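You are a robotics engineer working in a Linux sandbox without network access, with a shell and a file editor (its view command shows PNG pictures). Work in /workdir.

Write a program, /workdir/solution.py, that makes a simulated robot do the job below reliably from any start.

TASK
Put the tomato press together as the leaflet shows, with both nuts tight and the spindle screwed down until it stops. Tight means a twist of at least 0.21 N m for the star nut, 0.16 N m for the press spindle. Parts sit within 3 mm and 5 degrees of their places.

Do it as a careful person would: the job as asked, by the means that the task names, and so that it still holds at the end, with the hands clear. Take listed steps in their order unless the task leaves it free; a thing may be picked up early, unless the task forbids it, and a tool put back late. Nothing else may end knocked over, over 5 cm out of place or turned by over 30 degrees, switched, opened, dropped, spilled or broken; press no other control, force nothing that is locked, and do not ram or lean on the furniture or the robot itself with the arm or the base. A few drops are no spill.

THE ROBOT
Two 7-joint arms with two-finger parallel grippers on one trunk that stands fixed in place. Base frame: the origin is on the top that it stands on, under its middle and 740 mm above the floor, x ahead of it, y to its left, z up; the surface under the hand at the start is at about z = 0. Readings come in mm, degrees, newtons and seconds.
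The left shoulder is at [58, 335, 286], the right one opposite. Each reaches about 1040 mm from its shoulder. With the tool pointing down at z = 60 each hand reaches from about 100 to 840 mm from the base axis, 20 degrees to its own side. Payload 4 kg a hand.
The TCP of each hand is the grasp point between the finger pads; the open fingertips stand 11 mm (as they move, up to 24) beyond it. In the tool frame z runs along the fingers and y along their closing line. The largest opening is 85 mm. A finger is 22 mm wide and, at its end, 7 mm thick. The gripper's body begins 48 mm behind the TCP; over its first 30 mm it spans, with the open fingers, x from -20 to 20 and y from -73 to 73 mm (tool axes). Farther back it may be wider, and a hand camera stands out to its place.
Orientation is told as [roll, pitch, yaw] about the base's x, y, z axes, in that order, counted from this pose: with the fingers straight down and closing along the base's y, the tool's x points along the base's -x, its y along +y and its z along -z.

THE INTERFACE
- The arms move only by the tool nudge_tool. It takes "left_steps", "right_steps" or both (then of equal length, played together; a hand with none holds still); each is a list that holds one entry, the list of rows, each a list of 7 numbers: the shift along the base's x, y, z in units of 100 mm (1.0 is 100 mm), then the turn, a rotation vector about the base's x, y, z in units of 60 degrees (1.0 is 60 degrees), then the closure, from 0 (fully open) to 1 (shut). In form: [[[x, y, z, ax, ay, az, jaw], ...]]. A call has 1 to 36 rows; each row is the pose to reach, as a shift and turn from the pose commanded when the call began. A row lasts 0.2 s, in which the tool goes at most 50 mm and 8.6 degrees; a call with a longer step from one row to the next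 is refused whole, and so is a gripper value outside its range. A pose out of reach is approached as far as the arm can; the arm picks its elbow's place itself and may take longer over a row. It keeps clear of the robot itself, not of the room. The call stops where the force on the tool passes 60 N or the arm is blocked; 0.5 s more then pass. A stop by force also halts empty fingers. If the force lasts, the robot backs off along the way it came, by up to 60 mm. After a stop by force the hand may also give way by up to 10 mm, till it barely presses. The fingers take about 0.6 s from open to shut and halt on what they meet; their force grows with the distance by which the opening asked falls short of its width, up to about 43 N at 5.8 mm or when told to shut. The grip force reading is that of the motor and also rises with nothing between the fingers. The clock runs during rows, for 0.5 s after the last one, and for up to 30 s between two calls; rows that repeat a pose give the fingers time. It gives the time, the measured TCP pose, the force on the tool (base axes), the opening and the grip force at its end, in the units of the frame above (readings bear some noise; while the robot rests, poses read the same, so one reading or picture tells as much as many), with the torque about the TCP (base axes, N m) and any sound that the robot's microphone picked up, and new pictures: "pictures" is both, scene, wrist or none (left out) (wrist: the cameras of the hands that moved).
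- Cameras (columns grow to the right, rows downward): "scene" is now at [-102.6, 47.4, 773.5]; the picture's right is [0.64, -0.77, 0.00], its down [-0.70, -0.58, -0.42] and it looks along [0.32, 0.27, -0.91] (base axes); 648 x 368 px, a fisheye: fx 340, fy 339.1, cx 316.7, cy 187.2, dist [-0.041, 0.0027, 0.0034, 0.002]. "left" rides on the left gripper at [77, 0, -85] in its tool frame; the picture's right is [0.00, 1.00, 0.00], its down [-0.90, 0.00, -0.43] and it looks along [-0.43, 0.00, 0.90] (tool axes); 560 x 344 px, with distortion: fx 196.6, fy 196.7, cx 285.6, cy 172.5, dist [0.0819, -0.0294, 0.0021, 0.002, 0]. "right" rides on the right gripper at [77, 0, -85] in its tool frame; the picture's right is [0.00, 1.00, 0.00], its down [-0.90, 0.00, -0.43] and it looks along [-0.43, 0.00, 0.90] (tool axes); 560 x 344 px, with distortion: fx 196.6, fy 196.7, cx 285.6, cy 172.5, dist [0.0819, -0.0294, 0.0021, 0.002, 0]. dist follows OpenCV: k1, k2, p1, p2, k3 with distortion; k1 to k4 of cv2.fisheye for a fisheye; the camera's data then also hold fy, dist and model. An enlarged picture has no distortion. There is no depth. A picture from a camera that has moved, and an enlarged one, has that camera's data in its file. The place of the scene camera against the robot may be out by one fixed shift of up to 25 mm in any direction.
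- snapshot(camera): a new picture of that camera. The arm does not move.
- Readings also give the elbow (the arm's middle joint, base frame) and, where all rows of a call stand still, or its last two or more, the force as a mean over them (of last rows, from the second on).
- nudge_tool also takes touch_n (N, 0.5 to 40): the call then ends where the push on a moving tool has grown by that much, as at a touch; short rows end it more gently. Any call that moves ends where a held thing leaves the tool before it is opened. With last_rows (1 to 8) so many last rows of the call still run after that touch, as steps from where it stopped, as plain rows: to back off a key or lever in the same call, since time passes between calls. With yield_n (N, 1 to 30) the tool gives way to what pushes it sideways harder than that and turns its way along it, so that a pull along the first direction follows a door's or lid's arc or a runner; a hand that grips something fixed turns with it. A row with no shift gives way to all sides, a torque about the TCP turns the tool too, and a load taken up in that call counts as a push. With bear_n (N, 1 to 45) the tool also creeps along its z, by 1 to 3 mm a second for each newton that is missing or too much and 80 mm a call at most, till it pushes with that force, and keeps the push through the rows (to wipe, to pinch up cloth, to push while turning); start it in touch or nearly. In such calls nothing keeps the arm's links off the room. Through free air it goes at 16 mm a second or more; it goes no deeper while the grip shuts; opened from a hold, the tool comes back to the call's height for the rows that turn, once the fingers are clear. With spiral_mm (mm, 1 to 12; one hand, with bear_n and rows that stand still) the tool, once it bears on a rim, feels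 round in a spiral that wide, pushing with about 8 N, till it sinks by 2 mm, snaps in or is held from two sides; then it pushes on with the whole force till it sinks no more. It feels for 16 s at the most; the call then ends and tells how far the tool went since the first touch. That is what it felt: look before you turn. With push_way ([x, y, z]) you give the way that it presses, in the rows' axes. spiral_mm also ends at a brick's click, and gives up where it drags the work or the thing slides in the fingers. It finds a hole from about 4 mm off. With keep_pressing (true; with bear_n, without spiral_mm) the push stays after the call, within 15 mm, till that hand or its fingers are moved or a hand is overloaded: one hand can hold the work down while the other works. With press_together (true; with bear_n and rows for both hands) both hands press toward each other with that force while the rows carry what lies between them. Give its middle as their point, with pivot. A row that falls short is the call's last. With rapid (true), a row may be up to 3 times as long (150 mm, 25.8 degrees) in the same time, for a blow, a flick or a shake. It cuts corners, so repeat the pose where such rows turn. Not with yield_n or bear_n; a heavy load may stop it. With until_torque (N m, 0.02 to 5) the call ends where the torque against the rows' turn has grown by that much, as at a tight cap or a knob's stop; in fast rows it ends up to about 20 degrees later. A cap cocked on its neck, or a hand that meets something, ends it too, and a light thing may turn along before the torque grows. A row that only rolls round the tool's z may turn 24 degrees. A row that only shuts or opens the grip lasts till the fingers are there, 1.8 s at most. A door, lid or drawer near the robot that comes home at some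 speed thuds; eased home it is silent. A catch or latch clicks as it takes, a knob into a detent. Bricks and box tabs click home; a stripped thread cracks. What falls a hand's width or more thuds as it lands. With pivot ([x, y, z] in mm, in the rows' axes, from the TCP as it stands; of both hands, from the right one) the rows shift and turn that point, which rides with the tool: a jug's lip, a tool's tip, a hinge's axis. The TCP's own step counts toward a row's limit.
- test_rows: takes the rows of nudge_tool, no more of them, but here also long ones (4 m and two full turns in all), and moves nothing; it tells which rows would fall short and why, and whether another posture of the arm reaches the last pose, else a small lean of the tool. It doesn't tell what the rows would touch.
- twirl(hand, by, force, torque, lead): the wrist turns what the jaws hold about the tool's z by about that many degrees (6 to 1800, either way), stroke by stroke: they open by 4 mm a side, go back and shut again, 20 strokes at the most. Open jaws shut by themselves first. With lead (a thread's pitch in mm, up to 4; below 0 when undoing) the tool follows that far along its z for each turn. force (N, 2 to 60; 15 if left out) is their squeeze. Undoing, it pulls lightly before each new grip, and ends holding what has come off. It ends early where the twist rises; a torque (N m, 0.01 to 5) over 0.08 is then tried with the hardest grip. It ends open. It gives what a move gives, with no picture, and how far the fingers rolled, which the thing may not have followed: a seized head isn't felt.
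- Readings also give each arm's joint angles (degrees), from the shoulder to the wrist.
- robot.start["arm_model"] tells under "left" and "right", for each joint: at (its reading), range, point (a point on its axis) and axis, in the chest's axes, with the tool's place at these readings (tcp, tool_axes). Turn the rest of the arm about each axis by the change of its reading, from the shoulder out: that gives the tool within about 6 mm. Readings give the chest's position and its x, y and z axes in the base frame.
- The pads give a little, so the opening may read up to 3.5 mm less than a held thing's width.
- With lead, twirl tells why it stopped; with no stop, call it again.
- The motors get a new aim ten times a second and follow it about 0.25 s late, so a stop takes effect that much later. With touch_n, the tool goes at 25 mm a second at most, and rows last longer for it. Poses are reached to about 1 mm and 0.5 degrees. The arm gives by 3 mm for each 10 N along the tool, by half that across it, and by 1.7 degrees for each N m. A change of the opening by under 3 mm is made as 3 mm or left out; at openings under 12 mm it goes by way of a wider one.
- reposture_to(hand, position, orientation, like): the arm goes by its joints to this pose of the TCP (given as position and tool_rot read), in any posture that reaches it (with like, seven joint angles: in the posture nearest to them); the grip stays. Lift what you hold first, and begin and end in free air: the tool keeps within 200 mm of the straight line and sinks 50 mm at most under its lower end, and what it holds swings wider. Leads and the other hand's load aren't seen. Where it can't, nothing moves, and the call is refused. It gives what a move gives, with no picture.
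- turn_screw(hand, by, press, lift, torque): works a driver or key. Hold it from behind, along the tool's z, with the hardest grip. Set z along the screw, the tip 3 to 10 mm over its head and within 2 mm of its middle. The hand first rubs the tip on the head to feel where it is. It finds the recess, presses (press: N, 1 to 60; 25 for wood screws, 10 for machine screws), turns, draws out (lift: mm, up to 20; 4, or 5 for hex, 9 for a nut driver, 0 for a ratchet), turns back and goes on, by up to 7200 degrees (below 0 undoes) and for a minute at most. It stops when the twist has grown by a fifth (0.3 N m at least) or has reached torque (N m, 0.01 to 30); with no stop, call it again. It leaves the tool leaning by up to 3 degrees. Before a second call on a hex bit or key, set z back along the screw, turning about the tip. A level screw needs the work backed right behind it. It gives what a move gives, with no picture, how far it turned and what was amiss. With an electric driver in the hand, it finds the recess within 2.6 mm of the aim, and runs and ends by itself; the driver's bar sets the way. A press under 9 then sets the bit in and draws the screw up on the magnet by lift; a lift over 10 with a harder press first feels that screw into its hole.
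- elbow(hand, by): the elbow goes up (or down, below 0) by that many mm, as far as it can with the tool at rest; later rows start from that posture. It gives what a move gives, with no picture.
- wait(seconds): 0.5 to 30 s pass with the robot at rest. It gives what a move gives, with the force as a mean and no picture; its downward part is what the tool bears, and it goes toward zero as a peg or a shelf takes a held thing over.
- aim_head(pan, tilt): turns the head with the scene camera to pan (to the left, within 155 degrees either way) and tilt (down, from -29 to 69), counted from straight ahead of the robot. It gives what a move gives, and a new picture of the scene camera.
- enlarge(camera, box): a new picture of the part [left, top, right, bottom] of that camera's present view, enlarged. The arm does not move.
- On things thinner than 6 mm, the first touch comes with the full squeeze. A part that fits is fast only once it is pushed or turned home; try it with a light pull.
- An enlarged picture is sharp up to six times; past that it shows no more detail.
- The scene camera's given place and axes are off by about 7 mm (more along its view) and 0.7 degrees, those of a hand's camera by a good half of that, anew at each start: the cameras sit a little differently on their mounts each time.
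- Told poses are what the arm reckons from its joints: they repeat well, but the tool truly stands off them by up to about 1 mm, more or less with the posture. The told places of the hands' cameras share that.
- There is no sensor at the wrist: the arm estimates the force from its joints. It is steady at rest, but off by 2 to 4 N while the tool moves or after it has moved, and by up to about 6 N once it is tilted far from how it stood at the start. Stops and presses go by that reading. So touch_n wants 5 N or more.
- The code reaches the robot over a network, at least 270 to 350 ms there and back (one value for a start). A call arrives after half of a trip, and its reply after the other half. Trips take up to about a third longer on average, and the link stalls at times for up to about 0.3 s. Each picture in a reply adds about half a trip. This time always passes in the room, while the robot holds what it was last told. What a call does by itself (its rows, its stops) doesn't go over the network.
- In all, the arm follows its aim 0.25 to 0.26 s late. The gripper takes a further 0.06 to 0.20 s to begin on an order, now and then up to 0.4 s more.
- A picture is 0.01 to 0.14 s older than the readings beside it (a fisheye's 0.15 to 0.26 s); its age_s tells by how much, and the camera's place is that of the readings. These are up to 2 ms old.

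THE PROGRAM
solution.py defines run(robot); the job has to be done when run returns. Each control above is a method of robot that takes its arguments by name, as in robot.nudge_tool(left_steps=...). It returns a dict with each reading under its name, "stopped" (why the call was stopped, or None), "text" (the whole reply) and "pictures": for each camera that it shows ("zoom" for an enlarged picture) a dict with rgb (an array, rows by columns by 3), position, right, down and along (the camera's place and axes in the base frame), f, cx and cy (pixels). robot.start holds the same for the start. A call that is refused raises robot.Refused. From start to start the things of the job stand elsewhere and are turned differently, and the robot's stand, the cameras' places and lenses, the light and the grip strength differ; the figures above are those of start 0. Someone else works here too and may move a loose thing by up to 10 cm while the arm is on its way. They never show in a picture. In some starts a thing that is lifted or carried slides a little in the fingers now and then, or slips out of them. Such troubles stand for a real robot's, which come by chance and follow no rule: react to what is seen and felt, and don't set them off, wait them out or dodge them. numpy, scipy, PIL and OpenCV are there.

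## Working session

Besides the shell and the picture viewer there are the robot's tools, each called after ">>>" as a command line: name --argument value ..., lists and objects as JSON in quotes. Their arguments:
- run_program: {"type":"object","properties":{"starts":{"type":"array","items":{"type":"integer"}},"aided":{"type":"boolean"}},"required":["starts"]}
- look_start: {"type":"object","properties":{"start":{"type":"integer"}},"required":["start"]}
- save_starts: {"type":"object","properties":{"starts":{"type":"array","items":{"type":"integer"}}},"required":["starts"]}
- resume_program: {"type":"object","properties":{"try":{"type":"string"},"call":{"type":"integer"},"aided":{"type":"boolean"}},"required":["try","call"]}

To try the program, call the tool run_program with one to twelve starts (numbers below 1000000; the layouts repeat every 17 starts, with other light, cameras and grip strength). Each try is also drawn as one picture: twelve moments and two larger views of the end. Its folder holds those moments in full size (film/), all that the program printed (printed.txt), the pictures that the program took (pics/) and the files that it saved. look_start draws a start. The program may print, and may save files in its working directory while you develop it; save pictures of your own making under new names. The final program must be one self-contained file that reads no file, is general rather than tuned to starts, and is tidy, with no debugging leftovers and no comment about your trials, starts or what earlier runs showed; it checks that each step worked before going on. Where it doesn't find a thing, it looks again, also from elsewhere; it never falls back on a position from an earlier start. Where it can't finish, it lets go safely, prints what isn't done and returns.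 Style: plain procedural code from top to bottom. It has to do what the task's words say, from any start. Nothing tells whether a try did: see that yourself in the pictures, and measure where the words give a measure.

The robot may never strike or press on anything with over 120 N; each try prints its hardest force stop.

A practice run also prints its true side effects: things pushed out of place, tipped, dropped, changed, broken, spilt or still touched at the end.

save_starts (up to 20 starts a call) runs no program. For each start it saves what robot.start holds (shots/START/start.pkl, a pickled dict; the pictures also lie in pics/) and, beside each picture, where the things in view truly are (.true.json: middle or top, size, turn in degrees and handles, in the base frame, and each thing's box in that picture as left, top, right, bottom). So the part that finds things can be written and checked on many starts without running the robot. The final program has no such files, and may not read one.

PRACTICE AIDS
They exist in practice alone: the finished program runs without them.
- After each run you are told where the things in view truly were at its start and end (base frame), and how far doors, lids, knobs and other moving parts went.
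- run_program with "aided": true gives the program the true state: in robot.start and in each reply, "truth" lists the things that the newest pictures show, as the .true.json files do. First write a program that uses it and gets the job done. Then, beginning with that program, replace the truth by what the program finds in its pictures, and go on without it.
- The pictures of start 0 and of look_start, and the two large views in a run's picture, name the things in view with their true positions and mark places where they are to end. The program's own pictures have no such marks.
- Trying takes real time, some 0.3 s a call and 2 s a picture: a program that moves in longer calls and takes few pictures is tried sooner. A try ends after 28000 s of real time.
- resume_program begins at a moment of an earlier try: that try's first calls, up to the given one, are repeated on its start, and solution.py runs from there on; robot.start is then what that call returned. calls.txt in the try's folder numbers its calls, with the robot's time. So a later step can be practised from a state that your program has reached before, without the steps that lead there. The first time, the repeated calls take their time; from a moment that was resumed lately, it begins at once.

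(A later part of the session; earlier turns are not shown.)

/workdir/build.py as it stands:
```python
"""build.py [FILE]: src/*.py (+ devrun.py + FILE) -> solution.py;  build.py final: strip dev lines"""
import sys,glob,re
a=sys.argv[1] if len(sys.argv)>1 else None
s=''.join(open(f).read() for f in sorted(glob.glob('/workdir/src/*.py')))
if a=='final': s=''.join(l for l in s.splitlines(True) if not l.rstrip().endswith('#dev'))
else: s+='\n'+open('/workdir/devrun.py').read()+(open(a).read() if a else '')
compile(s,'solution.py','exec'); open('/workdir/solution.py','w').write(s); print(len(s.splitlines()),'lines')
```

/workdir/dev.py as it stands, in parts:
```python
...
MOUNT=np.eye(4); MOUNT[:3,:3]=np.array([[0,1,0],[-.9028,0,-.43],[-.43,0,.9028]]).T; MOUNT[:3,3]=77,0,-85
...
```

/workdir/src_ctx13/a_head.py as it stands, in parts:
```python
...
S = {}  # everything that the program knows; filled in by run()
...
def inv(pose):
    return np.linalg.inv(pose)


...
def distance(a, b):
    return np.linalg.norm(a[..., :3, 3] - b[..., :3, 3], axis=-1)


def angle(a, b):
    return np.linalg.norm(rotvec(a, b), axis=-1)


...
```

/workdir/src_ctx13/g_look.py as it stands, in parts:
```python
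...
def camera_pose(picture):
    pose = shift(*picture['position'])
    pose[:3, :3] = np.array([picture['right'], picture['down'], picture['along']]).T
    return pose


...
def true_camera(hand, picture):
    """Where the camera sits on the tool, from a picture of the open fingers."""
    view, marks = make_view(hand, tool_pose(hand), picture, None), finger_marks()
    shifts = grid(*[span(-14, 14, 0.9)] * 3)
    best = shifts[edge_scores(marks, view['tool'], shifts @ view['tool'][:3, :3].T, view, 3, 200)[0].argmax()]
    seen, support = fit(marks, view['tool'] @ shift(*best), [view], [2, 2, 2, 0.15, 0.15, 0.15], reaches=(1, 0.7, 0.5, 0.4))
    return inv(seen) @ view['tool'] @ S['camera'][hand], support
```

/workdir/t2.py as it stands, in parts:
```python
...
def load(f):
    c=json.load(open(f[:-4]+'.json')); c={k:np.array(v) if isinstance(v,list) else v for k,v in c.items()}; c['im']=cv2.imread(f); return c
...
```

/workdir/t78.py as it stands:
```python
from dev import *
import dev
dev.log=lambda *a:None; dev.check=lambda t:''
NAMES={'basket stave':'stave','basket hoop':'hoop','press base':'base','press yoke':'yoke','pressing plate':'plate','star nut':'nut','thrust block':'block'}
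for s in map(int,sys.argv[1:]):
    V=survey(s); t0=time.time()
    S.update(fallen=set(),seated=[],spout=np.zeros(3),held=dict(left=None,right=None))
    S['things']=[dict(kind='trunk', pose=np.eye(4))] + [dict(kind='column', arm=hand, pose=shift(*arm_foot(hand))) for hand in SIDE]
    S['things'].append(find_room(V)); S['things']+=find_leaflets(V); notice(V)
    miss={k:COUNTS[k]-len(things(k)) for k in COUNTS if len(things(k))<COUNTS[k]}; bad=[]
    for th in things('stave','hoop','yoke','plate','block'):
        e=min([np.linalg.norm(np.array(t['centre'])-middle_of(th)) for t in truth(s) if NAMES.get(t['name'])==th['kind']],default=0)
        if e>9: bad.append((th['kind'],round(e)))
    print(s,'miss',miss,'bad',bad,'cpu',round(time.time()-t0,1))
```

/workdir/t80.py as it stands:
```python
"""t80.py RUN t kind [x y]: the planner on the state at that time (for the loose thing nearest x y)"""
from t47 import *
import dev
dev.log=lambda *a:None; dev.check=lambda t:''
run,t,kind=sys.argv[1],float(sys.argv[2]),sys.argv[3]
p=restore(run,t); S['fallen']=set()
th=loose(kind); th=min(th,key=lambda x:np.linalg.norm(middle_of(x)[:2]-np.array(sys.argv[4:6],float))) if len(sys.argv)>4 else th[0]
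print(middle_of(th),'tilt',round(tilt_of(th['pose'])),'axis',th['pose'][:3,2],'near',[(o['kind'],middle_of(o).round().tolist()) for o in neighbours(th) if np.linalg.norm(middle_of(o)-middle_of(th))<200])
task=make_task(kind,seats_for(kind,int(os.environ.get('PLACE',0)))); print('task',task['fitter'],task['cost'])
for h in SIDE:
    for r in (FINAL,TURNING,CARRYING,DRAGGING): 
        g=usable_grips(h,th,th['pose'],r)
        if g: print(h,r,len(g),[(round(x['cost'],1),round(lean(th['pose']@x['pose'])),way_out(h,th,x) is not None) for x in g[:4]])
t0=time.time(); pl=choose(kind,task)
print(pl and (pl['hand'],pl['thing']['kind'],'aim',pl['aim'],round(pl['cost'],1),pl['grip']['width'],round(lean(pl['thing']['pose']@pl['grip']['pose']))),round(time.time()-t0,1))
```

```bash
cd /workdir && cat src/h_find.py
```

```text
# ---------------------------------------------------------------- finding things

def things(*kinds):
    return [thing for thing in S['things'] if thing['kind'] in kinds]


def lacking(kind):
    """Whether a thing of this kind is still to be found. One for which no plan could be made may be a mistake."""
    return sum(not thing.get('doubted') for thing in things(kind)) < COUNTS[kind]


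def press_pose():
    return things('base')[0]['pose']


def middle_of(thing):
    return apply(thing['pose'], SHAPES[thing['kind']]['middle'][None])[0]


def blocks_of(some):
    return [(SHAPES[thing['kind']]['solids'], thing['pose']) for thing in some]


def on_table(points, margin=0.0):
    """Which points lie over the press's stretch of the table."""
    x, y, _ = np.moveaxis(apply(inv(things('room')[0]['pose']), points), -1, 0)
    return (x > margin) & (x < TABLE_DEPTH - margin) & (y < -margin) & (y > margin - STRETCH)


def from_edges(points):
    """How far points are from the table's long edges, over which a thing could fall."""
    return TABLE_DEPTH / 2 - np.abs(apply(inv(things('room')[0]['pose']), points)[..., 0] - TABLE_DEPTH / 2)


def learn_table_tone(views):
    """The table's tone in each hand's camera, from the patch in front of the trunk."""
    patch = grid(span(80, 300, 10), span(-200, 450, 10), [0])
    for hand in {view['hand'] for view in views}:
        seen = [lookup(view['tone'], project(view, patch[in_sight(view, patch)])[0]) for view in views if view['hand'] == hand]
        S['table'][hand] = np.median(np.vstack(seen), 0)


def sort_colours(view):
    """Give each pixel a colour by how its tone differs from the table's."""
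    tone = cv2.GaussianBlur(view['tone'], (0, 0), 0.7) - S['table'][view['hand']].astype(np.float32)
    for reach in (0.05, 0.03):
        plain = (np.abs(tone[::3, ::3, 1:]).max(2) < reach) & (np.abs(tone[::3, ::3, 0]) < 0.7) & (view['open'][::3, ::3] > 0)
        if plain.mean() > 0.06:
            tone -= np.median(tone[::3, ::3][plain], 0)
    bright, red, yellow = np.moveaxis(tone, 2, 0)
    grey = np.abs(red) + np.abs(yellow) < 0.085
    weight = (grey & (view['open'] > 0) & (np.abs(bright) < 0.5))[::4, ::4].astype(np.float32)
    around = cv2.GaussianBlur(weight * bright[::4, ::4], (0, 0), 12) / (cv2.GaussianBlur(weight, (0, 0), 12) + 0.05)
    dim = (bright < cv2.resize(np.minimum(around, 0), bright.shape[::-1]) - 0.3) & (red + yellow < 0.03)
    blue = red + yellow < -0.085
    wood = (yellow + 0.25 * bright > 0.185) & (bright > -0.55) & (red > 0.06)
    view['colour'] = np.select([(red > 0.3) & (yellow < 0.5 * red - 0.08), wood, (yellow > 0.055) & (red > 0.06),
                                (blue & (bright < -0.05)) | dim, blue | (bright > 0.3), grey],
                               [RED, WOOD, BROWN, DARK, PALE, TABLE], OTHER).astype(np.uint8)


def match(kind, pose, shifts, views, step):
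    """How well edges and colours bear out a thing at the pose, moved by each of the shifts, to within a step."""
    shape, total, weight = SHAPES[kind], 0.0, 0.0
    for view in views:
        edges, shown = edge_scores(shape, pose, shifts, view, step / max(grain(view, apply(pose, shape['middle'][None])[0]), 0.1))
        total, weight = total + edges * colour_scores(shape, pose, shifts, view) * shown, weight + shown
    return total / (weight + 0.25)


def close_in(kind, pose, views, reach):
    """The best pose within reach of this one, moved and turned on the table."""
    middle = apply(pose, SHAPES[kind]['middle'][None])[0]
    shifts = grid(span(-reach, reach, reach / 4), span(-reach, reach, reach / 4), [0])
    turns = np.degrees(reach / SHAPES[kind]['radius']) * np.array([0, -0.3, 0.3, -0.6, 0.6, -1, 1])
    poses = [shift(*middle) @ turn(Z, a) @ shift(*-middle) @ pose for a in turns[:1 if looks_round(kind, pose) else 7]]
    scores = np.array([match(kind, turned, shifts, views, reach / 3) for turned in poses])
    best = np.unravel_index(scores.argmax(), scores.shape)
    return shift(*shifts[best[1]]) @ poses[best[0]], scores.max()


def looks_round(kind, pose):
    return kind in ROUND and lean(pose) < 10


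def sweep(kind, rests, places, views, step):
    """For each place on the table, the best of these resting poses and its score."""
    scores = np.zeros((len(rests), len(places)))
    tiles = np.floor(places[:, :2] / max(0.45 * views[0]['eye'][2], 2 * SHAPES[kind]['radius'])) @ [1, 1000]
    for part in (tiles == key for key in np.unique(tiles)):
        middle = places[part].mean(0)
        facing = [view for view in views if in_sight(view, places[part] + 10 * Z).any() or kind == 'leaflet']
        for n, rest in enumerate(rests if facing else []):
            scores[n, part] = match(kind, shift(*middle) @ rest, places[part] - middle, facing, step)
    poses = np.array(rests)[scores.argmax(0)]
    poses[:, :3, 3] += places
    return poses, scores.max(0)


def find_room(views):
    """The table with the wall at its end and the railing along its front, from where its colour shows."""
    seen = np.zeros(len(CELLS), np.uint8)
    for view in views:
        seen |= at_cells(view, (view['colour'] == TABLE) & view['open'])
    cells = CELLS[cv2.morphologyEx(seen.reshape(MAP_SIZE, -1), cv2.MORPH_OPEN, np.ones((9, 9), np.uint8)).ravel() > 0]
    rears, best = np.arange(-400, 1, 3), (0, 0, 0)
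    for yaw in span(-90, 45, 0.5):
        across = np.sort(cells @ turn(Z, yaw)[:3, 0])
        counts = np.searchsorted(across, rears + TABLE_DEPTH - 10) - np.searchsorted(across, rears + 10)
        best = max(best, (counts.max(), yaw, rears[counts.argmax()]))
    pose = turn(Z, best[1]) @ shift(best[2])
    local = apply(inv(pose), cells)
    pose = pose @ shift(0, np.percentile(local[(local[:, 0] > 100) & (local[:, 0] < 500), 1], 99.7) + 5)
    return dict(kind='room', pose=fit(SHAPES['room'], pose, views, [10, 10, 0, 0, 0, 1], reaches=(14, 8, 5, 3))[0])


def at_cells(view, mask):
    """Which cells of the table's map show within this mask."""
    pixels, depth = project(view, CELLS)
    return (lookup(255 * mask.astype(np.uint8), pixels) == 255) & (depth > 50) & (depth < 1000)


def find_leaflets(views):
    room = things('room')[0]['pose']
    places = apply(room, grid(span(400, 700, 20), span(-2000, -200, 20), [0]))
    poses, scores = sweep('leaflet', [turn(Z, heading(room[:, 0]) + a) for a in span(-15, 15, 5)], places, views, 18)
    found = []
    for _ in range(2):
        pose, score = close_in('leaflet', close_in('leaflet', poses[scores.argmax()], views, 24)[0], views, 8)
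        scores[distance(poses, pose) < 420] = 0
        log('leaflet', round(score, 2), pose[:2, 3], heading(pose[:, 0]))  #dev
        if score > 0.22:
            found.append(dict(kind='leaflet', pose=fit(SHAPES['leaflet'], pose, views, [4, 4, 0, 0, 0, 1], reaches=(6, 4, 3))[0]))
    return found


def neighbours(thing):
    """The things that may hide a part of this one."""
    return [other for other in S['things'] if other is not thing and other['kind'] != 'room'
            and np.linalg.norm(middle_of(other) - middle_of(thing)) < SHAPES[other['kind']]['radius'] + SHAPES[thing['kind']]['radius'] + 130]


def shown_spots(thing, view):
    """The thing's spots that face the camera, their colours, and which of them nothing hides."""
    points, colours = facing_spots(SHAPES[thing['kind']], thing['pose'], view)
    shown = in_sight(view, points)
    for solids, pose in blocks_of(neighbours(thing) + [thing]) if shown.any() else []:
        shown[shown] = ~hidden(solids, pose, view['eye'], points[shown] + 1.5 * unit(view['eye'] - points[shown]))
    return points, colours, shown


def colours_seen(thing, view):
    """How much of a thing is in sight, and which shares of that have its own colour and the table's."""
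    points, colours, shown = shown_spots(thing, view)
    if not shown.any():
        return 0.0, 0.0, 0.0
    columns, rows = np.round(project(view, points[shown])[0]).astype(int).T
    found = view['colour'][rows, columns]
    return shown.mean(), np.mean(found & colours[shown] > 0), np.mean(found & ~colours[shown] == TABLE)


def levelled(thing, view):
    """The nearest pose in which a part rests on the bare table, with its middle at the same place in the view."""
    kind, pose = thing['kind'], thing['pose']
    spins = np.arange(0, 360, dict(stave=90, yoke=180).get(kind, 5))
    ups = np.array([(pose @ turn(Z, spin) @ turn(X, -tilt))[:3, 2] for spin, tilt in grid(spins, TOPPLED[kind])])
    up = ups[ups[:, 2].argmax()]
    rest = resting(kind, turn(unit(np.cross(up, Z)), np.degrees(np.arccos(min(up[2], 1)))) @ pose)
    place = ground(view, project(view, middle_of(thing)[None])[0], middle_of(dict(thing, pose=rest))[2])[0]
    return shift(*place[:2]) @ rest


def best_view(thing, views):
    """The view that shows a thing in most detail, and its blur there: a pixel's size, counted larger if a part is hidden."""
    blurs = [max(grain(view, middle_of(thing)), 0.2) / max(np.r_[shown_spots(thing, view)[2], 0].mean(), 1e-3) ** 2 for view in views]
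    return views[np.argmin(blurs)], min(blurs)


def spout_first(pose, views):
    """This pose of the base or its opposite: the one with the spout where red has shown, till staves are in the press."""
    body = [solid for n, solid in enumerate(SHAPES['base']['solids']) if n != 2]
    for view in views if len(S['seated']) < 3 else []:
        for side in (1, -1):
            spots = apply(pose, side * grid([-5, 0, 5], [-100, -104, -108], [0]) + 27 * Z)
            pixels = project(view, spots)[0]
            shown = in_sight(view, spots) & ~hidden(body, pose, view['eye'], ground(view, pixels))
            red, bare = (lookup(np.uint8(view['colour'] == colour), pixels)[shown].sum() for colour in (RED, TABLE))
            S['spout'] = S['spout'] - side * pose[:3, 1] * (float(red) - bare) / max(grain(view, spots[0]), 1)
    return pose @ turn(Z, 180 * (S['spout'] @ pose[:3, 1] > 0))


def fit_part(kind, pose, view, slack, frame, options):
    """Fit a kind's shape. The spindle is then tried with the lobes of its knob, and a block that has fallen the other way round."""
    fits = [fit(SHAPES[kind], pose, [view], slack, frame=frame, **options)]
    for spin in range(0, 60, 10) if kind == 'spindle' and fits[0][1] > 0.3 else []:
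        pose, support = fit(LOBED[kind], fits[0][0] @ turn(Z, spin), [view], slack, frame=turn(Z, -spin) @ frame, **options)
        fits.append((pose @ turn(Z, -spin), support))
    if kind == 'block' and kind in S['fallen']:
        flip = shift(*2 * SHAPES[kind]['middle']) @ turn(X, 180)
        fits.append(fit(SHAPES[kind], pose @ flip, [view], slack, frame=flip @ frame, **options))
        return max(fits, key=lambda each: each[1] * colour_scores(SHAPES[kind], each[0], np.zeros((1, 3)), view)[0])
    return max(fits, key=lambda each: each[1])


def settle(thing, views, reach):
    """Fit a thing to the best of the views. Returns whether edges and colours there bear it out."""
    kind, shape = thing['kind'], SHAPES[thing['kind']]
    view, thing['blur'] = best_view(thing, views)
    fine = max(0.8, 0.6 * grain(view, middle_of(thing)))
    options = dict(others=blocks_of(neighbours(thing)), reaches=np.geomspace(max(reach, 2 * fine), fine, 5))
    may_lean = kind == 'stave' or thing.get('fallen')
    pose = levelled(thing, view) if may_lean else thing['pose']
    pose, support = fit_part(kind, pose, view, [5, 5, 0, 0, 0, 0 if looks_round(kind, pose) else 5],
                             inv(pose) @ shift(*middle_of(dict(thing, pose=pose))), options)
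    if may_lean:
        free, free_support = fit_part(kind, thing['pose'], view, [6, 6, 6, 8, 8, 8], shift(*shape['middle']), options)
        sunk = room_at(apply(pose, thing_points(kind)), [thing]).min() < -3.5
        raised = apply(free - pose, shape['middle'][None])[0, 2] > (2 + 2 * fine) * min(1, 55 / shape['radius'])
        if free_support > support + (-0.05 if sunk else 0.08) and raised:
            pose, support = free, free_support
    thing['pose'] = spout_first(pose, views) if kind == 'base' and support > 0.35 else pose
    shown, own, bare = colours_seen(thing, view)
    thing.update(support=support, likeness=support * own)
    log('   fit', kind, middle_of(thing), 'tilt %.1f blur %.2f support %.2f shown %.2f own %.2f bare %.2f' % (tilt_of(pose), thing['blur'], support, shown, own, bare))  #dev
    return support > 0.35 and support * own > 0.33 and own > 0.65 and shown > 0.2


def explain(view, some):
    """Close the pixels that these things account for."""
    for thing in some:
        own = np.bitwise_or.reduce(SHAPES[thing['kind']]['spot_colours']) if thing['kind'] in COUNTS else 255
        size = 1 + int(np.clip(1.5 / grain(view, middle_of(thing)), 1, 6)) + 4 * (thing['kind'] not in COUNTS)
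        view['open'] = view['open'] & ~(covered(view, blocks_of([thing]), size) & ((view['colour'] != WOOD) | (own & WOOD > 0)))


def blobs(view, colour):
    """The open pixels of a colour, without those in thin streaks."""
    size = 3 + 2 * int(1.2 * view['f'] / view['eye'][2])
    return np.argwhere(cv2.erode((view['colour'] & colour > 0) * view['open'], np.ones((size, size), np.uint8)))[:, ::-1]


def search_step(kind):
    return np.clip(SHAPES[kind]['radius'] / 10, 3.5, 9)


def guesses(kind, rests, propped, rest_of):
    """Poses that a thing may have where its colour shows, with their scores. If that is a common one, it is propped only on known things."""
    colour, anchor, period = SIGNS[kind]
    radius, step = SHAPES[kind]['radius'], search_step(kind)
    poses, scores = [np.zeros((0, 4, 4))], [np.zeros(0)]
    signs = [blobs(view, colour) for view in rest_of]
    for n, rest in enumerate(rests + propped):
        x, y, z = apply(rest, np.array([anchor], float))[0]
        places = np.vstack([ground(view, pixels, z) for view, pixels in zip(rest_of, signs)])
        if kind in THREADS and rest[2, 2] < -0.8:  # its metal end hides the dark middle
            places = (places[:, None] + ring(9 if kind == 'nut' else 17, 0, 8)).reshape(-1, 3)
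        places = np.unique(np.round(places[on_table(places, 5)] / step) @ [1, 1j, 0]) * step
        places = np.c_[places.real, places.imag, 0 * places.real]
        if n >= len(rests) and len(places) and colour not in (WOOD, RED):
            places = places[room_at(places + z * Z, most=radius + 20) < radius + 10]
        if len(places) > 3:
            yaws = [0] if looks_round(kind, rest) else span(0, 360 if propped else period, np.degrees(1.6 * step / radius))[1:]
            found = sweep(kind, [turn(Z, a) @ shift(-x, -y) @ rest for a in yaws], places, rest_of, step)
            poses, scores = poses + [found[0]], scores + [found[1]]
    return np.vstack(poses), np.concatenate(scores)


def discover(kind, views, rest_of):
    """Search what is left of the views for more things of a kind."""
    anchor, step = np.array([SIGNS[kind][1]], float), search_step(kind)
    poses, scores = guesses(kind, [resting(kind, turn(X, tilt), support) for tilt, support in RESTS.get(kind, [(0, 0)])], [], rest_of)
    for _ in range(3 * COUNTS[kind] + 1):
        if not len(scores) or scores.max() < 0.1 or not lacking(kind):
            break
        guess = poses[scores.argmax()]
        scores[(distance(poses, guess) < 3 * step) & (angle(poses, guess) < 25)] = 0
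        pose, score = close_in(kind, guess, rest_of, step)
        thing = dict(kind=kind, pose=pose)
        # what has fallen may lie in any way and look like something else, so from then on a find has to fit well
        if score > 0.15 and settle(thing, views, step) and (thing['support'] > 0.66 or not S['fallen']):
            log('   new', kind, 'score %.2f' % score)  #dev
            S['things'].append(thing)
            points = apply(poses, anchor)[:, 0]
            before = np.sum([in_sight(view, points) for view in rest_of], 0)
            for view in rest_of:
                explain(view, [thing])
            scores *= np.sum([in_sight(view, points) for view in rest_of], 0) > 0.5 * before


def unexplained_on_press(view):
    """Like unexplained, but the press and the arms' feet stay open, and only those edges count that they don't account for."""
    press = things('base', 'column') + S['seated']
    rest = {key: value for key, value in view.items() if isinstance(key, str)}
    rest['open'] = unexplained(view)['open'] | view['open'] & covered(view, blocks_of(press), 6)
    rest['fresh'] = np.ones(view['open'].shape, np.uint8)
    for thing in press:
        shape, width = SHAPES[thing['kind']], 2 + int(2 / grain(view, middle_of(thing)))
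        index = shown_edges(shape, thing['pose'], view, blocks_of(neighbours(thing)), 2000)
        ends = [project(view, apply(thing['pose'], shape['points'][index] + mm * shape['along'][index]))[0] for mm in (-2, 2)]
        cv2.polylines(rest['fresh'], np.round(np.stack(ends, 1)).astype(np.int32), False, 0, width)
    explain(rest, loose('stave', 'plate', 'block'))
    return rest


def discover_fallen(kind, views):
    """Search the views for parts of a kind that may lie in any way, on the table or on other things."""
    step, rest_of = search_step(kind), [unexplained_on_press(view) for view in views]
    rests = [turn(X, tilt) for tilt in TOPPLED[kind]] + [turn(Y, 90)] * (kind == 'stave')
    if kind == 'yoke':
        propped = [turn(Y, pitch) @ turn(X, roll) for pitch, roll in grid(span(0, 42, 7), span(-150, 180, 30))]
    elif kind == 'stave':
        propped = [turn(X, tilt) @ turn(Z, spin) for tilt, spin in grid(span(6, 90, 12), span(0, 150, 30))]
    else:
        propped = [turn(X, tilt) for tilt in span(0, 180, 15)]
    poses, scores = guesses(kind, [resting(kind, rest) for rest in rests],
                            [resting(kind, rest, support) for rest in propped for support in (0, 28, 70, 115)], rest_of)
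    best = np.argsort(-scores)[:3000]
    poses, scores = poses[best], scores[best]
    if len(best):
        scores *= np.percentile(room_at(apply(poses, thing_points(kind)[::3])), 15, axis=1) > -4
    found = []
    while len(scores) and scores.max() > 0.1 and len(found) < 30:
        thing = dict(kind=kind, pose=close_in(kind, poses[scores.argmax()], rest_of, step)[0], fallen=True)
        scores[(distance(poses, poses[scores.argmax()]) < 3 * step) & (angle(poses, poses[scores.argmax()]) < 20)] = 0
        likely = settle(thing, views, step) and settle(thing, views, step / 2) and thing['support'] > 0.58
        found.append((likely * thing['likeness'] * match(kind, thing['pose'], np.zeros((1, 3)), rest_of, 1.5)[0], thing))
        log('      cand', found[-1][0] * 100)  #dev
    for score, thing in sorted(found, key=lambda each: -each[0]):
        points = apply(thing['pose'], thing_points(kind))
        if (score > 0.14 and lacking(kind) and np.percentile(room_at(points), 5) > -3
                and max(in_sight(view, points).mean() for view in rest_of) > 0.4):
            log('   fallen', kind, middle_of(thing), tilt_of(thing['pose']), '%.2f %.2f' % (thing['support'], score), check(thing))  #dev
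            S['things'].append(dict(thing, seen_from=best_view(thing, views)[0]['eye']))
            for view in rest_of:
                explain(view, [thing])


def try_propped(thing, view):
    """Give a part that fits badly a pose near by in which it is propped up, if that fits much better."""
    before = list(S['things'])
    forget(thing)
    discover_fallen(thing['kind'], [view])
    for new in S['things'][len(before) - 1:]:
        if new['support'] > max(thing['support'] + 0.12, 0.72) and np.linalg.norm(middle_of(new) - middle_of(thing)) < 60:
            thing.update(pose=new['pose'], support=new['support'], fallen=True)
    S['things'] = before


def unexplained(view):
    """A copy of the view in which only the table, and what is on it but not yet known, is open."""
    rest = dict(view, open=view['open'] & covered(view, [([cuboid(4, TABLE_DEPTH - 4, -1900, -2, 0, 1)], things('room')[0]['pose'])]))
    explain(rest, [thing for thing in S['things'] if thing['kind'] != 'room'])
    return rest


def forget(thing):
    S['things'] = [other for other in S['things'] if other is not thing]


def known(thing):
    return any(other is thing for other in S['things'])


def loose(*kinds):
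    """The things of these kinds that are neither in a hand nor in the press."""
    return [thing for thing in things(*kinds) if not thing.get('hand') and 'seat' not in thing]


def follow_base():
    """What sits in the press goes where its base is."""
    S['things'] = [thing for thing in S['things'] if 'seat' not in thing]
    for base in things('base'):
        for thing in S['seated']:
            thing['pose'] = base['pose'] @ thing['seat']
        S['things'] += S['seated']


def move_press(pose):
    things('base')[0]['pose'] = pose
    follow_base()


def recheck(views, wanted):
    """Fit the loose things anew where the views cast doubt on them or show them better, and forget those that they don't bear out.

    Returns the forgotten things that may be there all the same.
    """
    unsure = []
    for thing in sorted(loose(*COUNTS), key=lambda thing: -middle_of(thing)[2]):
        view, blur = best_view(thing, views)
        shown, own, bare = colours_seen(thing, view)
        before = dict(thing)
        doubt = (blur < 0.8 * thing['blur'] or bare > 0.15 or own < 0.6) and not (thing['kind'] == 'base' and S['seated'])
        grazing = unit(view['eye'] - middle_of(thing))[2] < 0.42 and np.linalg.norm(view['eye'] - middle_of(thing)) > 280
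        if shown < 0.25 or not (thing is wanted or doubt and not grazing):
            continue
        borne_out = bare < 0.6 and (settle(thing, [view], np.clip(3 * thing['blur'], 3, 9)) or thing['support'] > 0.7 + bare / 3)
        if not borne_out or thing is wanted and thing.get('fallen') and thing['support'] < 0.55:
            thing.update(before)
            if blur < 2.5 or bare > 0.6:
                log('   gone', thing['kind'], middle_of(thing), 'shown %.2f own %.2f bare %.2f' % (shown, own, bare))  #dev
                forget(thing)
                unsure += [thing] * int(bare < 0.45 and thing is not wanted)
    return unsure


def notice(views, wanted=None, fallen=None):
    """Bring the things up to date with these views; the wanted one is fitted anew in any case, and one kind may have fallen."""
    for view in views:
        sort_colours(view)
    unsure = recheck(views, wanted)
    kept = list(S['things'])
    follow_base()
    if not things('base'):
        discover('base', views, [unexplained(view) for view in views])
        follow_base()
    if fallen and lacking(fallen):
        discover_fallen(fallen, views)
    missing = [kind for kind in COUNTS if lacking(kind) and kind != 'base' and (things('base') or not S['seated'])]
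    rest_of = [unexplained(view) for view in views] if missing else []
    for kind in missing:
        discover(kind, views, rest_of)
    for thing in unsure:
        new = [other for other in things(thing['kind']) if all(other is not old for old in kept)]
        if lacking(thing['kind']) and all(np.linalg.norm(middle_of(other) - middle_of(thing)) > 45 for other in new):
            S['things'].append(thing)
            kept.append(thing)
    S['things'] = [thing for thing in S['things'] if not thing.get('doubted') or lacking(thing['kind'])]
    follow_base()


def map_clutter(views):
    """How far each cell of the table's map is from what else lies about."""
    strange, bare = np.zeros((2, len(CELLS)), bool)
    for view in views:
        rest = unexplained(view)
        strange |= at_cells(rest, (rest['colour'] & (PALE | BROWN | OTHER) > 0) & rest['open'])
        bare |= at_cells(view, (view['colour'] == TABLE) & view['open'])
    clutter = cv2.morphologyEx((strange & ~bare).reshape(MAP_SIZE, -1).astype(np.uint8), cv2.MORPH_OPEN, np.ones((3, 3), np.uint8))
    S['clutter'] = 5 * cv2.distanceTransform(1 - clutter, cv2.DIST_L2, 3) - 12
```

```bash
cd /workdir && cat runs/02[45]_start*/log.txt | grep SOUND | sed 's/.*heard/heard/' | cut -c1-80 | sort | uniq -c | sort -rn | head; grep -c . runs/025_start130/calls.txt; grep twirl runs/025_start130/calls.txt | tail -4 | cut -c1-300; grep -h "twirl" runs/025_start130/log.txt | grep -v STOP | tail -3 | cut -c1-260; grep -h "STOPPED twirl" runs/02[45]_start*/log.txt | cut -d' ' -f2- | sed 's/[0-9]\+/N/g' | sort | uniq -c; grep -l Traceback runs/02[0-5]_*/log.txt
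```

```text
      7 heard: thud
      1 heard: thud | stopped in row 5 (left hand): the held thing left the tool; the co
      1 heard: thud | stopped in row 4 (left hand): the held thing left the tool; the co
      1 heard: thud | stopped in row 3 (left hand): the held thing left the tool; the co
      1 heard: thud | stopped in row 10 (left hand): the held thing left the tool; the c
      1 heard: thud | stopped (left hand): the held thing left the tool; the commanded p
692
679 1729.2 s twirl
682 1761.3 s twirl
685 1787.9 s twirl
687 1806.0 s twirl
1761   twirl fingers rolled: 400.0 | strokes: 3 [ -1.1  -1.7 194.7] [-28.2   3.3   9.5 126.5  -1.   49.9 137.1] 
1788   twirl fingers rolled: 202.0 | strokes: 3 | stopped: the twist at the wrist rose to the torque asked for [ -1.4  -1.5 196.8] [-24.4   3.3  13.  126.2  -0.7  50.7  93.4] 
1806   twirl fingers rolled: 2.0 | strokes: 2 | stopped: the twist at the wrist rose to the torque asked for [  0.7  -0.5 199.8] [-16.5   2.8  21.  126.   -1.3  51.5 -79. ] 
    144   STOPPED twirl the twist at the wrist rose to the torque asked for
```

```bash
cd /workdir && cat > t95.py <<'EOF'
import ast,sys,re,collections,builtins
src=open(sys.argv[1] if len(sys.argv)>1 else 'solution.py').read(); T=ast.parse(src)
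loads=collections.Counter(n.id for n in ast.walk(T) if isinstance(n,ast.Name) and isinstance(n.ctx,ast.Load))
top=set()
for n in T.body:
    if isinstance(n,ast.FunctionDef): top.add(n.name)
    elif isinstance(n,ast.Assign): top|={m.id for t in n.targets for m in ast.walk(t) if isinstance(m,ast.Name)}
    elif isinstance(n,(ast.Import,ast.ImportFrom)): top|={a.asname or a.name for a in n.names}
print('unused top',[t for t in top if not loads[t]])
calls=collections.defaultdict(list)
for n in ast.walk(T):
    if isinstance(n,ast.Call) and isinstance(n.func,ast.Name): calls[n.func.id].append(n)
for f in T.body:
    if not isinstance(f,ast.FunctionDef): continue
    st={n.id for n in ast.walk(f) if isinstance(n,ast.Name) and isinstance(n.ctx,ast.Store)}|{a.arg for n in ast.walk(f) if isinstance(n,ast.arguments) for a in n.args+([n.vararg] if n.vararg else [])+([n.kwarg] if n.kwarg else [])}
    ld={n.id for n in ast.walk(f) if isinstance(n,ast.Name) and isinstance(n.ctx,ast.Load)}
    if st-ld-{'_'}: print('unused local',f.name,st-ld-{'_'})
    if ld-st-top-set(dir(builtins)): print('undefined',f.name,ld-st-top-set(dir(builtins)))
    if st&top: print('shadows',f.name,st&top)
    A=f.args.args; D=f.args.defaults
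    for k,a in list(enumerate(A))[len(A)-len(D):]:
        if calls[f.name] and not any(len(c.args)>k or any(isinstance(x,ast.Starred) for x in c.args) or any(w.arg in (a.arg,None) for w in c.keywords) for c in calls[f.name]): print('default never overridden',f.name,a.arg)
        if calls[f.name] and all(len(c.args)>k or any(w.arg==a.arg for w in c.keywords) for c in calls[f.name]): print('default never used',f.name,a.arg)
L=src.splitlines(); print(len(L),'lines; >140:',sum(len(l)>140 for l in L),'>150:',sum(len(l)>150 for l in L),'max',max(map(len,L)),'>120',sum(len(l)>120 for l in L))
print([i+1 for i in range(len(L)-3) if not L[i] and not L[i+1] and not L[i+2]],[i+1 for i,l in enumerate(L) if l.startswith('# ---') and (L[i-1] or L[i-2])])
EOF
python3 build.py final; python3 t95.py; grep -n "thing\['\w*'\]\|\.get('\w*'" -o solution.py | cut -d: -f2 | sort | uniq -c | sort -n | head -30
```

```text
2452 lines
unused top ['run', 'wrap', 'force']
default never used shift x
default never used ring z
default never used ring corners
default never used slab colour
undefined command {'refusal'}
default never used seats_for place
default never overridden load_room skip
default never used on_table margin
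unused local settle {'bare'}
default never overridden draw_back length
shadows fit_load {'guesses'}
2452 lines; >140: 15 >150: 4 max 159 >120 156
[385, 524] [253, 448]
      1 .get('arm'
      1 .get('bounds'
      1 .get('fresh'
      1 .get('placed'
      1 thing['fallen']
      1 thing['gap']
      1 thing['hand']
      1 thing['likeness']
      1 thing['seat']
      1 thing['slack']
      2 .get('doubted'
      2 .get('hand'
      2 thing['bounds']
      3 thing['blur']
      3 thing['sag']
      4 thing['width']
      5 thing['origin']
      6 .get('fallen'
      7 thing['support']
     12 thing['grip']
     38 thing['pose']
     52 thing['kind']
```

```bash
cd /workdir && ls runs/025_start130/pics | head -8; cat runs/025_start130/pics/001_*.json | head -c 600; echo; cat devrun.py; grep -n "wrap(\|force(" dev.py mock.py t34.py t47.py t78.py t80.py x6.py | head; sed -n 20,80p dev.py
```

```text
000_left.json
000_left.png
000_right.json
000_right.png
000_scene.json
000_scene.png
001_zoom.json
001_zoom.png
{"position": [91.5, 663.9, 435.2], "right": [-0.0002, 1.0, 0.0007], "down": [0.9027, -0.0002, 0.4305], "along": [0.4305, 0.0008, -0.9027], "f": 380.2, "cx": 282.0, "cy": 44.0, "age_s": 0.078}
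import pickle,time,sys
NAMES={'basket stave':'stave','basket hoop':'hoop','press base':'base','press yoke':'yoke','pressing plate':'plate','star nut':'nut','thrust block':'block'}
def log(*a):
    open('log.txt','a').write('%.0f '%S['read']['t']+' '.join(str(np.round(x,1)) if isinstance(x,(float,np.ndarray,np.floating)) else str(x) for x in a).replace('\n',' | ')+'\n')
def truths():
    t=S.get('truth') or []
    return t['things'] if isinstance(t,dict) else t
def check(thing):
    c=[t for t in truths() if NAMES.get(t['name'])==thing['kind']]
    if not c: return ''
    t=min(c,key=lambda t:np.linalg.norm(np.array(t['centre'])-middle_of(thing)))
    return 'TRUE-est %s yaw %s tilt %s z %s'%(np.round(np.array(t['centre'])-middle_of(thing),1),t['yaw'],t['tilt'],t['foot_top_z'])
def keep(hand,reply):
    S['truth']=reply.get('truth'); picture=reply['pictures']['zoom']
    p=dict(picture,hand=hand,gap=gap(hand),tool=tool_pose(hand),tag=sys._getframe(2).f_code.co_name,t=S['read']['t'],camera=S['camera'][hand],keys=[k for k in reply],q={h:joints(h) for h in SIDE},
           things=[{k:v for k,v in t.items() if k!='bounds'} for t in S['things']],truth=truths(),table=S['table'])
    p['rgb']=cv2.imencode('.png',p['rgb'])[1]
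    S['npic']=S.get('npic',-1)+1; log('    pic',S['npic'],p['tag'])
    pickle.dump(p,open('views%02d.pkl'%(S['npic']//70),'ab'))
BASES={0: [209.0, 643.0], 1: [393.0, 300.0], 2: [322.0, 300.0], 3: [393.0, 229.0], 4: [252.0, 229.0], 5: [266.0, 540.0], 6: [274.0, 492.0], 7: [393.0, 300.0], 8: [266.0, 490.0], 9: [266.0, 590.0], 10: [193.0, 593.0], 11: [266.0, 490.0], 12: [266.0, 590.0], 13: [100.0, 606.0], 14: [266.0, 590.0], 15: [322.0, 300.0], 16: [393.0, 300.0]}
def layout(robot):
    t=robot.start['truth']; t=t['things'] if isinstance(t,dict) else t
    c=[x['centre'][:2] for x in t if x['name']=='press base'][0]
    return min(BASES,key=lambda s:np.linalg.norm(np.array(BASES[s])-c))
        i=shown_edges(sh,pose,v,others); i=i[in_sight(v,apply(pose,sh['points'][i]))] if len(i) else i; px=project(v,apply(pose,sh['points'][i]))[0]
        for p in (px+.5)*sc-.5: cv2.circle(im,(int(round(p[0])),int(round(p[1]))),1,[(0,255,0),(255,255,0),(255,0,255),(0,255,255)][n%4],-1)
    return im
def sheet(ims,cols,f='/workdir/pics/a.png'):
    H=max(i.shape[0] for i in ims);W=max(i.shape[1] for i in ims)
    M=np.zeros(((len(ims)+cols-1)//cols*H,cols*W,3),np.uint8)
    for k,i in enumerate(ims): M[k//cols*H:k//cols*H+i.shape[0],k%cols*W:k%cols*W+i.shape[1]]=i
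    cv2.imwrite(f,M)
def plane(v,o,a,b,ur,vr,s,gs=10,gamma=1):
    U,V=np.meshgrid(np.arange(ur[0],ur[1],1/s),np.arange(vr[0],vr[1],1/s))
    im=lookup(v['rgb'][...,::-1].copy(),project(v,np.array(o)+U[...,None]*np.array(a)+V[...,None]*np.array(b))[0])
    im=(255*(im/255.)**gamma).astype('u1'); g=im.copy()
    for x in range(-600,600,gs):
        cv2.line(g,(int((x-ur[0])*s),0),(int((x-ur[0])*s),5000),(0,255,255),1);cv2.line(g,(0,int((x-vr[0])*s)),(5000,int((x-vr[0])*s)),(0,255,255),1)
    im=cv2.addWeighted(im,.75,g,.25,0)
    for x in range(-600,600,gs):
        cv2.putText(im,str(x),(int((x-ur[0])*s)-8,10),0,.33,(255,255,0));cv2.putText(im,str(x),(0,int((x-vr[0])*s)+3),0,.33,(255,255,0))
    return im
from scipy.optimize import least_squares
import builtins
def parfit(build,par,free,views,fixes=None,reaches=(4,3,2,1.5,1,.7,.7),verbose=True):
    """build(par)->[(shape,pose)]; fixes: name->list of views whose hand-eye twist is par[name+i]"""
    G=globals(); par=dict(par)
    def setcams(p):
        for n,vs in (fixes or {}).items():
            for v in vs: setfix(v,twist(np.array([p[n+str(i)] for i in range(6)])*np.repeat([1,np.pi/180],3)))
    for reach in reaches:
        rec=[]; G['round']=lambda x:(rec.append(builtins.round(x)),rec[-1])[1]
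        items=build(par); setcams(par); obs=[]
        for v in views:
            for n,(sh,pose) in enumerate(items):
                if 'only' in v and n not in v['only']: continue
                i=shown_edges(sh,pose,v,[(s['solids'],q) for m,(s,q) in enumerate(items) if m!=n and 'only' not in v])
                if len(i): i=i[in_sight(v,apply(pose,sh['points'][i]))]
                if len(i)<3: continue
                px,nm,off,cl,dp=find_edges(v,apply(pose,sh['points'][i]),sh['along'][i]@pose[:3,:3].T,reach)
                obs.append((v,n,i,px+nm*off[:,None],nm,np.sqrt(cl)*dp/v['f']))
        def res(x):
            p=dict(par,**dict(zip(free,x))); it=iter(rec); G['round']=lambda x:next(it)
            items=build(p); setcams(p)
            return np.concatenate([((project(v,apply(items[n][1],items[n][0]['points'][i]))[0]-px)*nm).sum(1)*w for v,n,i,px,nm,w in obs]+[(x-x0)*.05])
        x0=np.array([par[k] for k in free],float)
        r=least_squares(res,x0,loss='cauchy',f_scale=reach/5,max_nfev=6,diff_step=None)
        par.update(zip(free,r.x)); del G['round']
    setcams(par)
    if verbose: print('med',np.median(np.abs(r.fun)).round(3),{k:float(np.round(par[k],2)) for k in free})
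    return par
def told_mount(start,hand):
    d=pickle.load(open(f'/workdir/shots/{start}/start.pkl','rb')); S['read']=d; p=d['pictures'][hand]
    return inv(tool_pose(hand))@rawview(p,p['rgb'])['told']
def six(p,n): return twist(np.array([p[n+str(i)] for i in range(6)])*np.repeat([1,np.pi/180],3))
def fingers(p):
    L=[]
    for s in (1,-1):
        m=np.array([1,s,1])
        for pts in ([[11,p['yi'],6],[11,p['yi'],p['zb']],[11,p['yo'],p['zb']],[11,p['yo'],p['zt']],[11,p['yi'],p['zt']]],
                    [[-11,p['fy'],6],[-11,p['fy'],-20]],[[7,p['fy'],p['zf']],[-6,p['fy'],p['zf']]],
                    [[11,0,p['mv']],[11,p['m1'],p['mz']],[11,p['m2'],p['mz']],[11,p['m2'],p['mz']-2.5]]):
            L.append((np.array(pts)*m,X))
        L.append((closed(ring(p['hr'],0,8))[:,[2,0,1]]+[11,s*p['hy'],p['hz']],X))
    return make_shape([cuboid(-1,1,-1,1,-200,-199,'dark','')],L,1.5)
```

```bash
cd /workdir && cat > tt.py <<'EOF'
from dev import *
S['camera']={}
out=[]
for d in sorted(glob.glob('runs/02[1-5]_start*')):
    row=[]
    for k,hand in ((1,'left'),(3,'right')):
        fs=sorted(glob.glob(d+'/pics/*_zoom.json'))[:2]; f=fs[0 if hand=='left' else 1]
        p=json.load(open(f)); p['rgb']=cv2.imread(f[:-5]+'.png')[...,::-1].copy()
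        cam=camera_pose(p); tool=cam@inv(MOUNT)
        S['camera'][hand]=MOUNT; 
        tool_pose=lambda h:tool
        c,sup=true_camera(hand,p)
        row+=[sup,distance(c,MOUNT),angle(c,MOUNT)]
    out.append(row)
out=np.array(out); print(len(out)); print(np.percentile(out,[0,5,50,95,100],axis=0))
EOF
time python3 tt.py
```

```text
Traceback (most recent call last):
  File "/workdir/tt.py", line 12, in <module>
    c,sup=true_camera(hand,p)
          ~~~~~~~~~~~^^^^^^^^
  File "/workdir/src/g_look.py", line 43, in true_camera
    view, marks = make_view(hand, tool_pose(hand), picture, None), finger_marks()
                                  ~~~~~~~~~^^^^^^
  File "/workdir/src/d_arm.py", line 51, in tool_pose
    pose = shift(*S['read'][hand + '_position'])
                  ~^^^^^^^^
KeyError: 'read'

real	0m0.734s
user	0m0.857s
sys	0m0.063s
```

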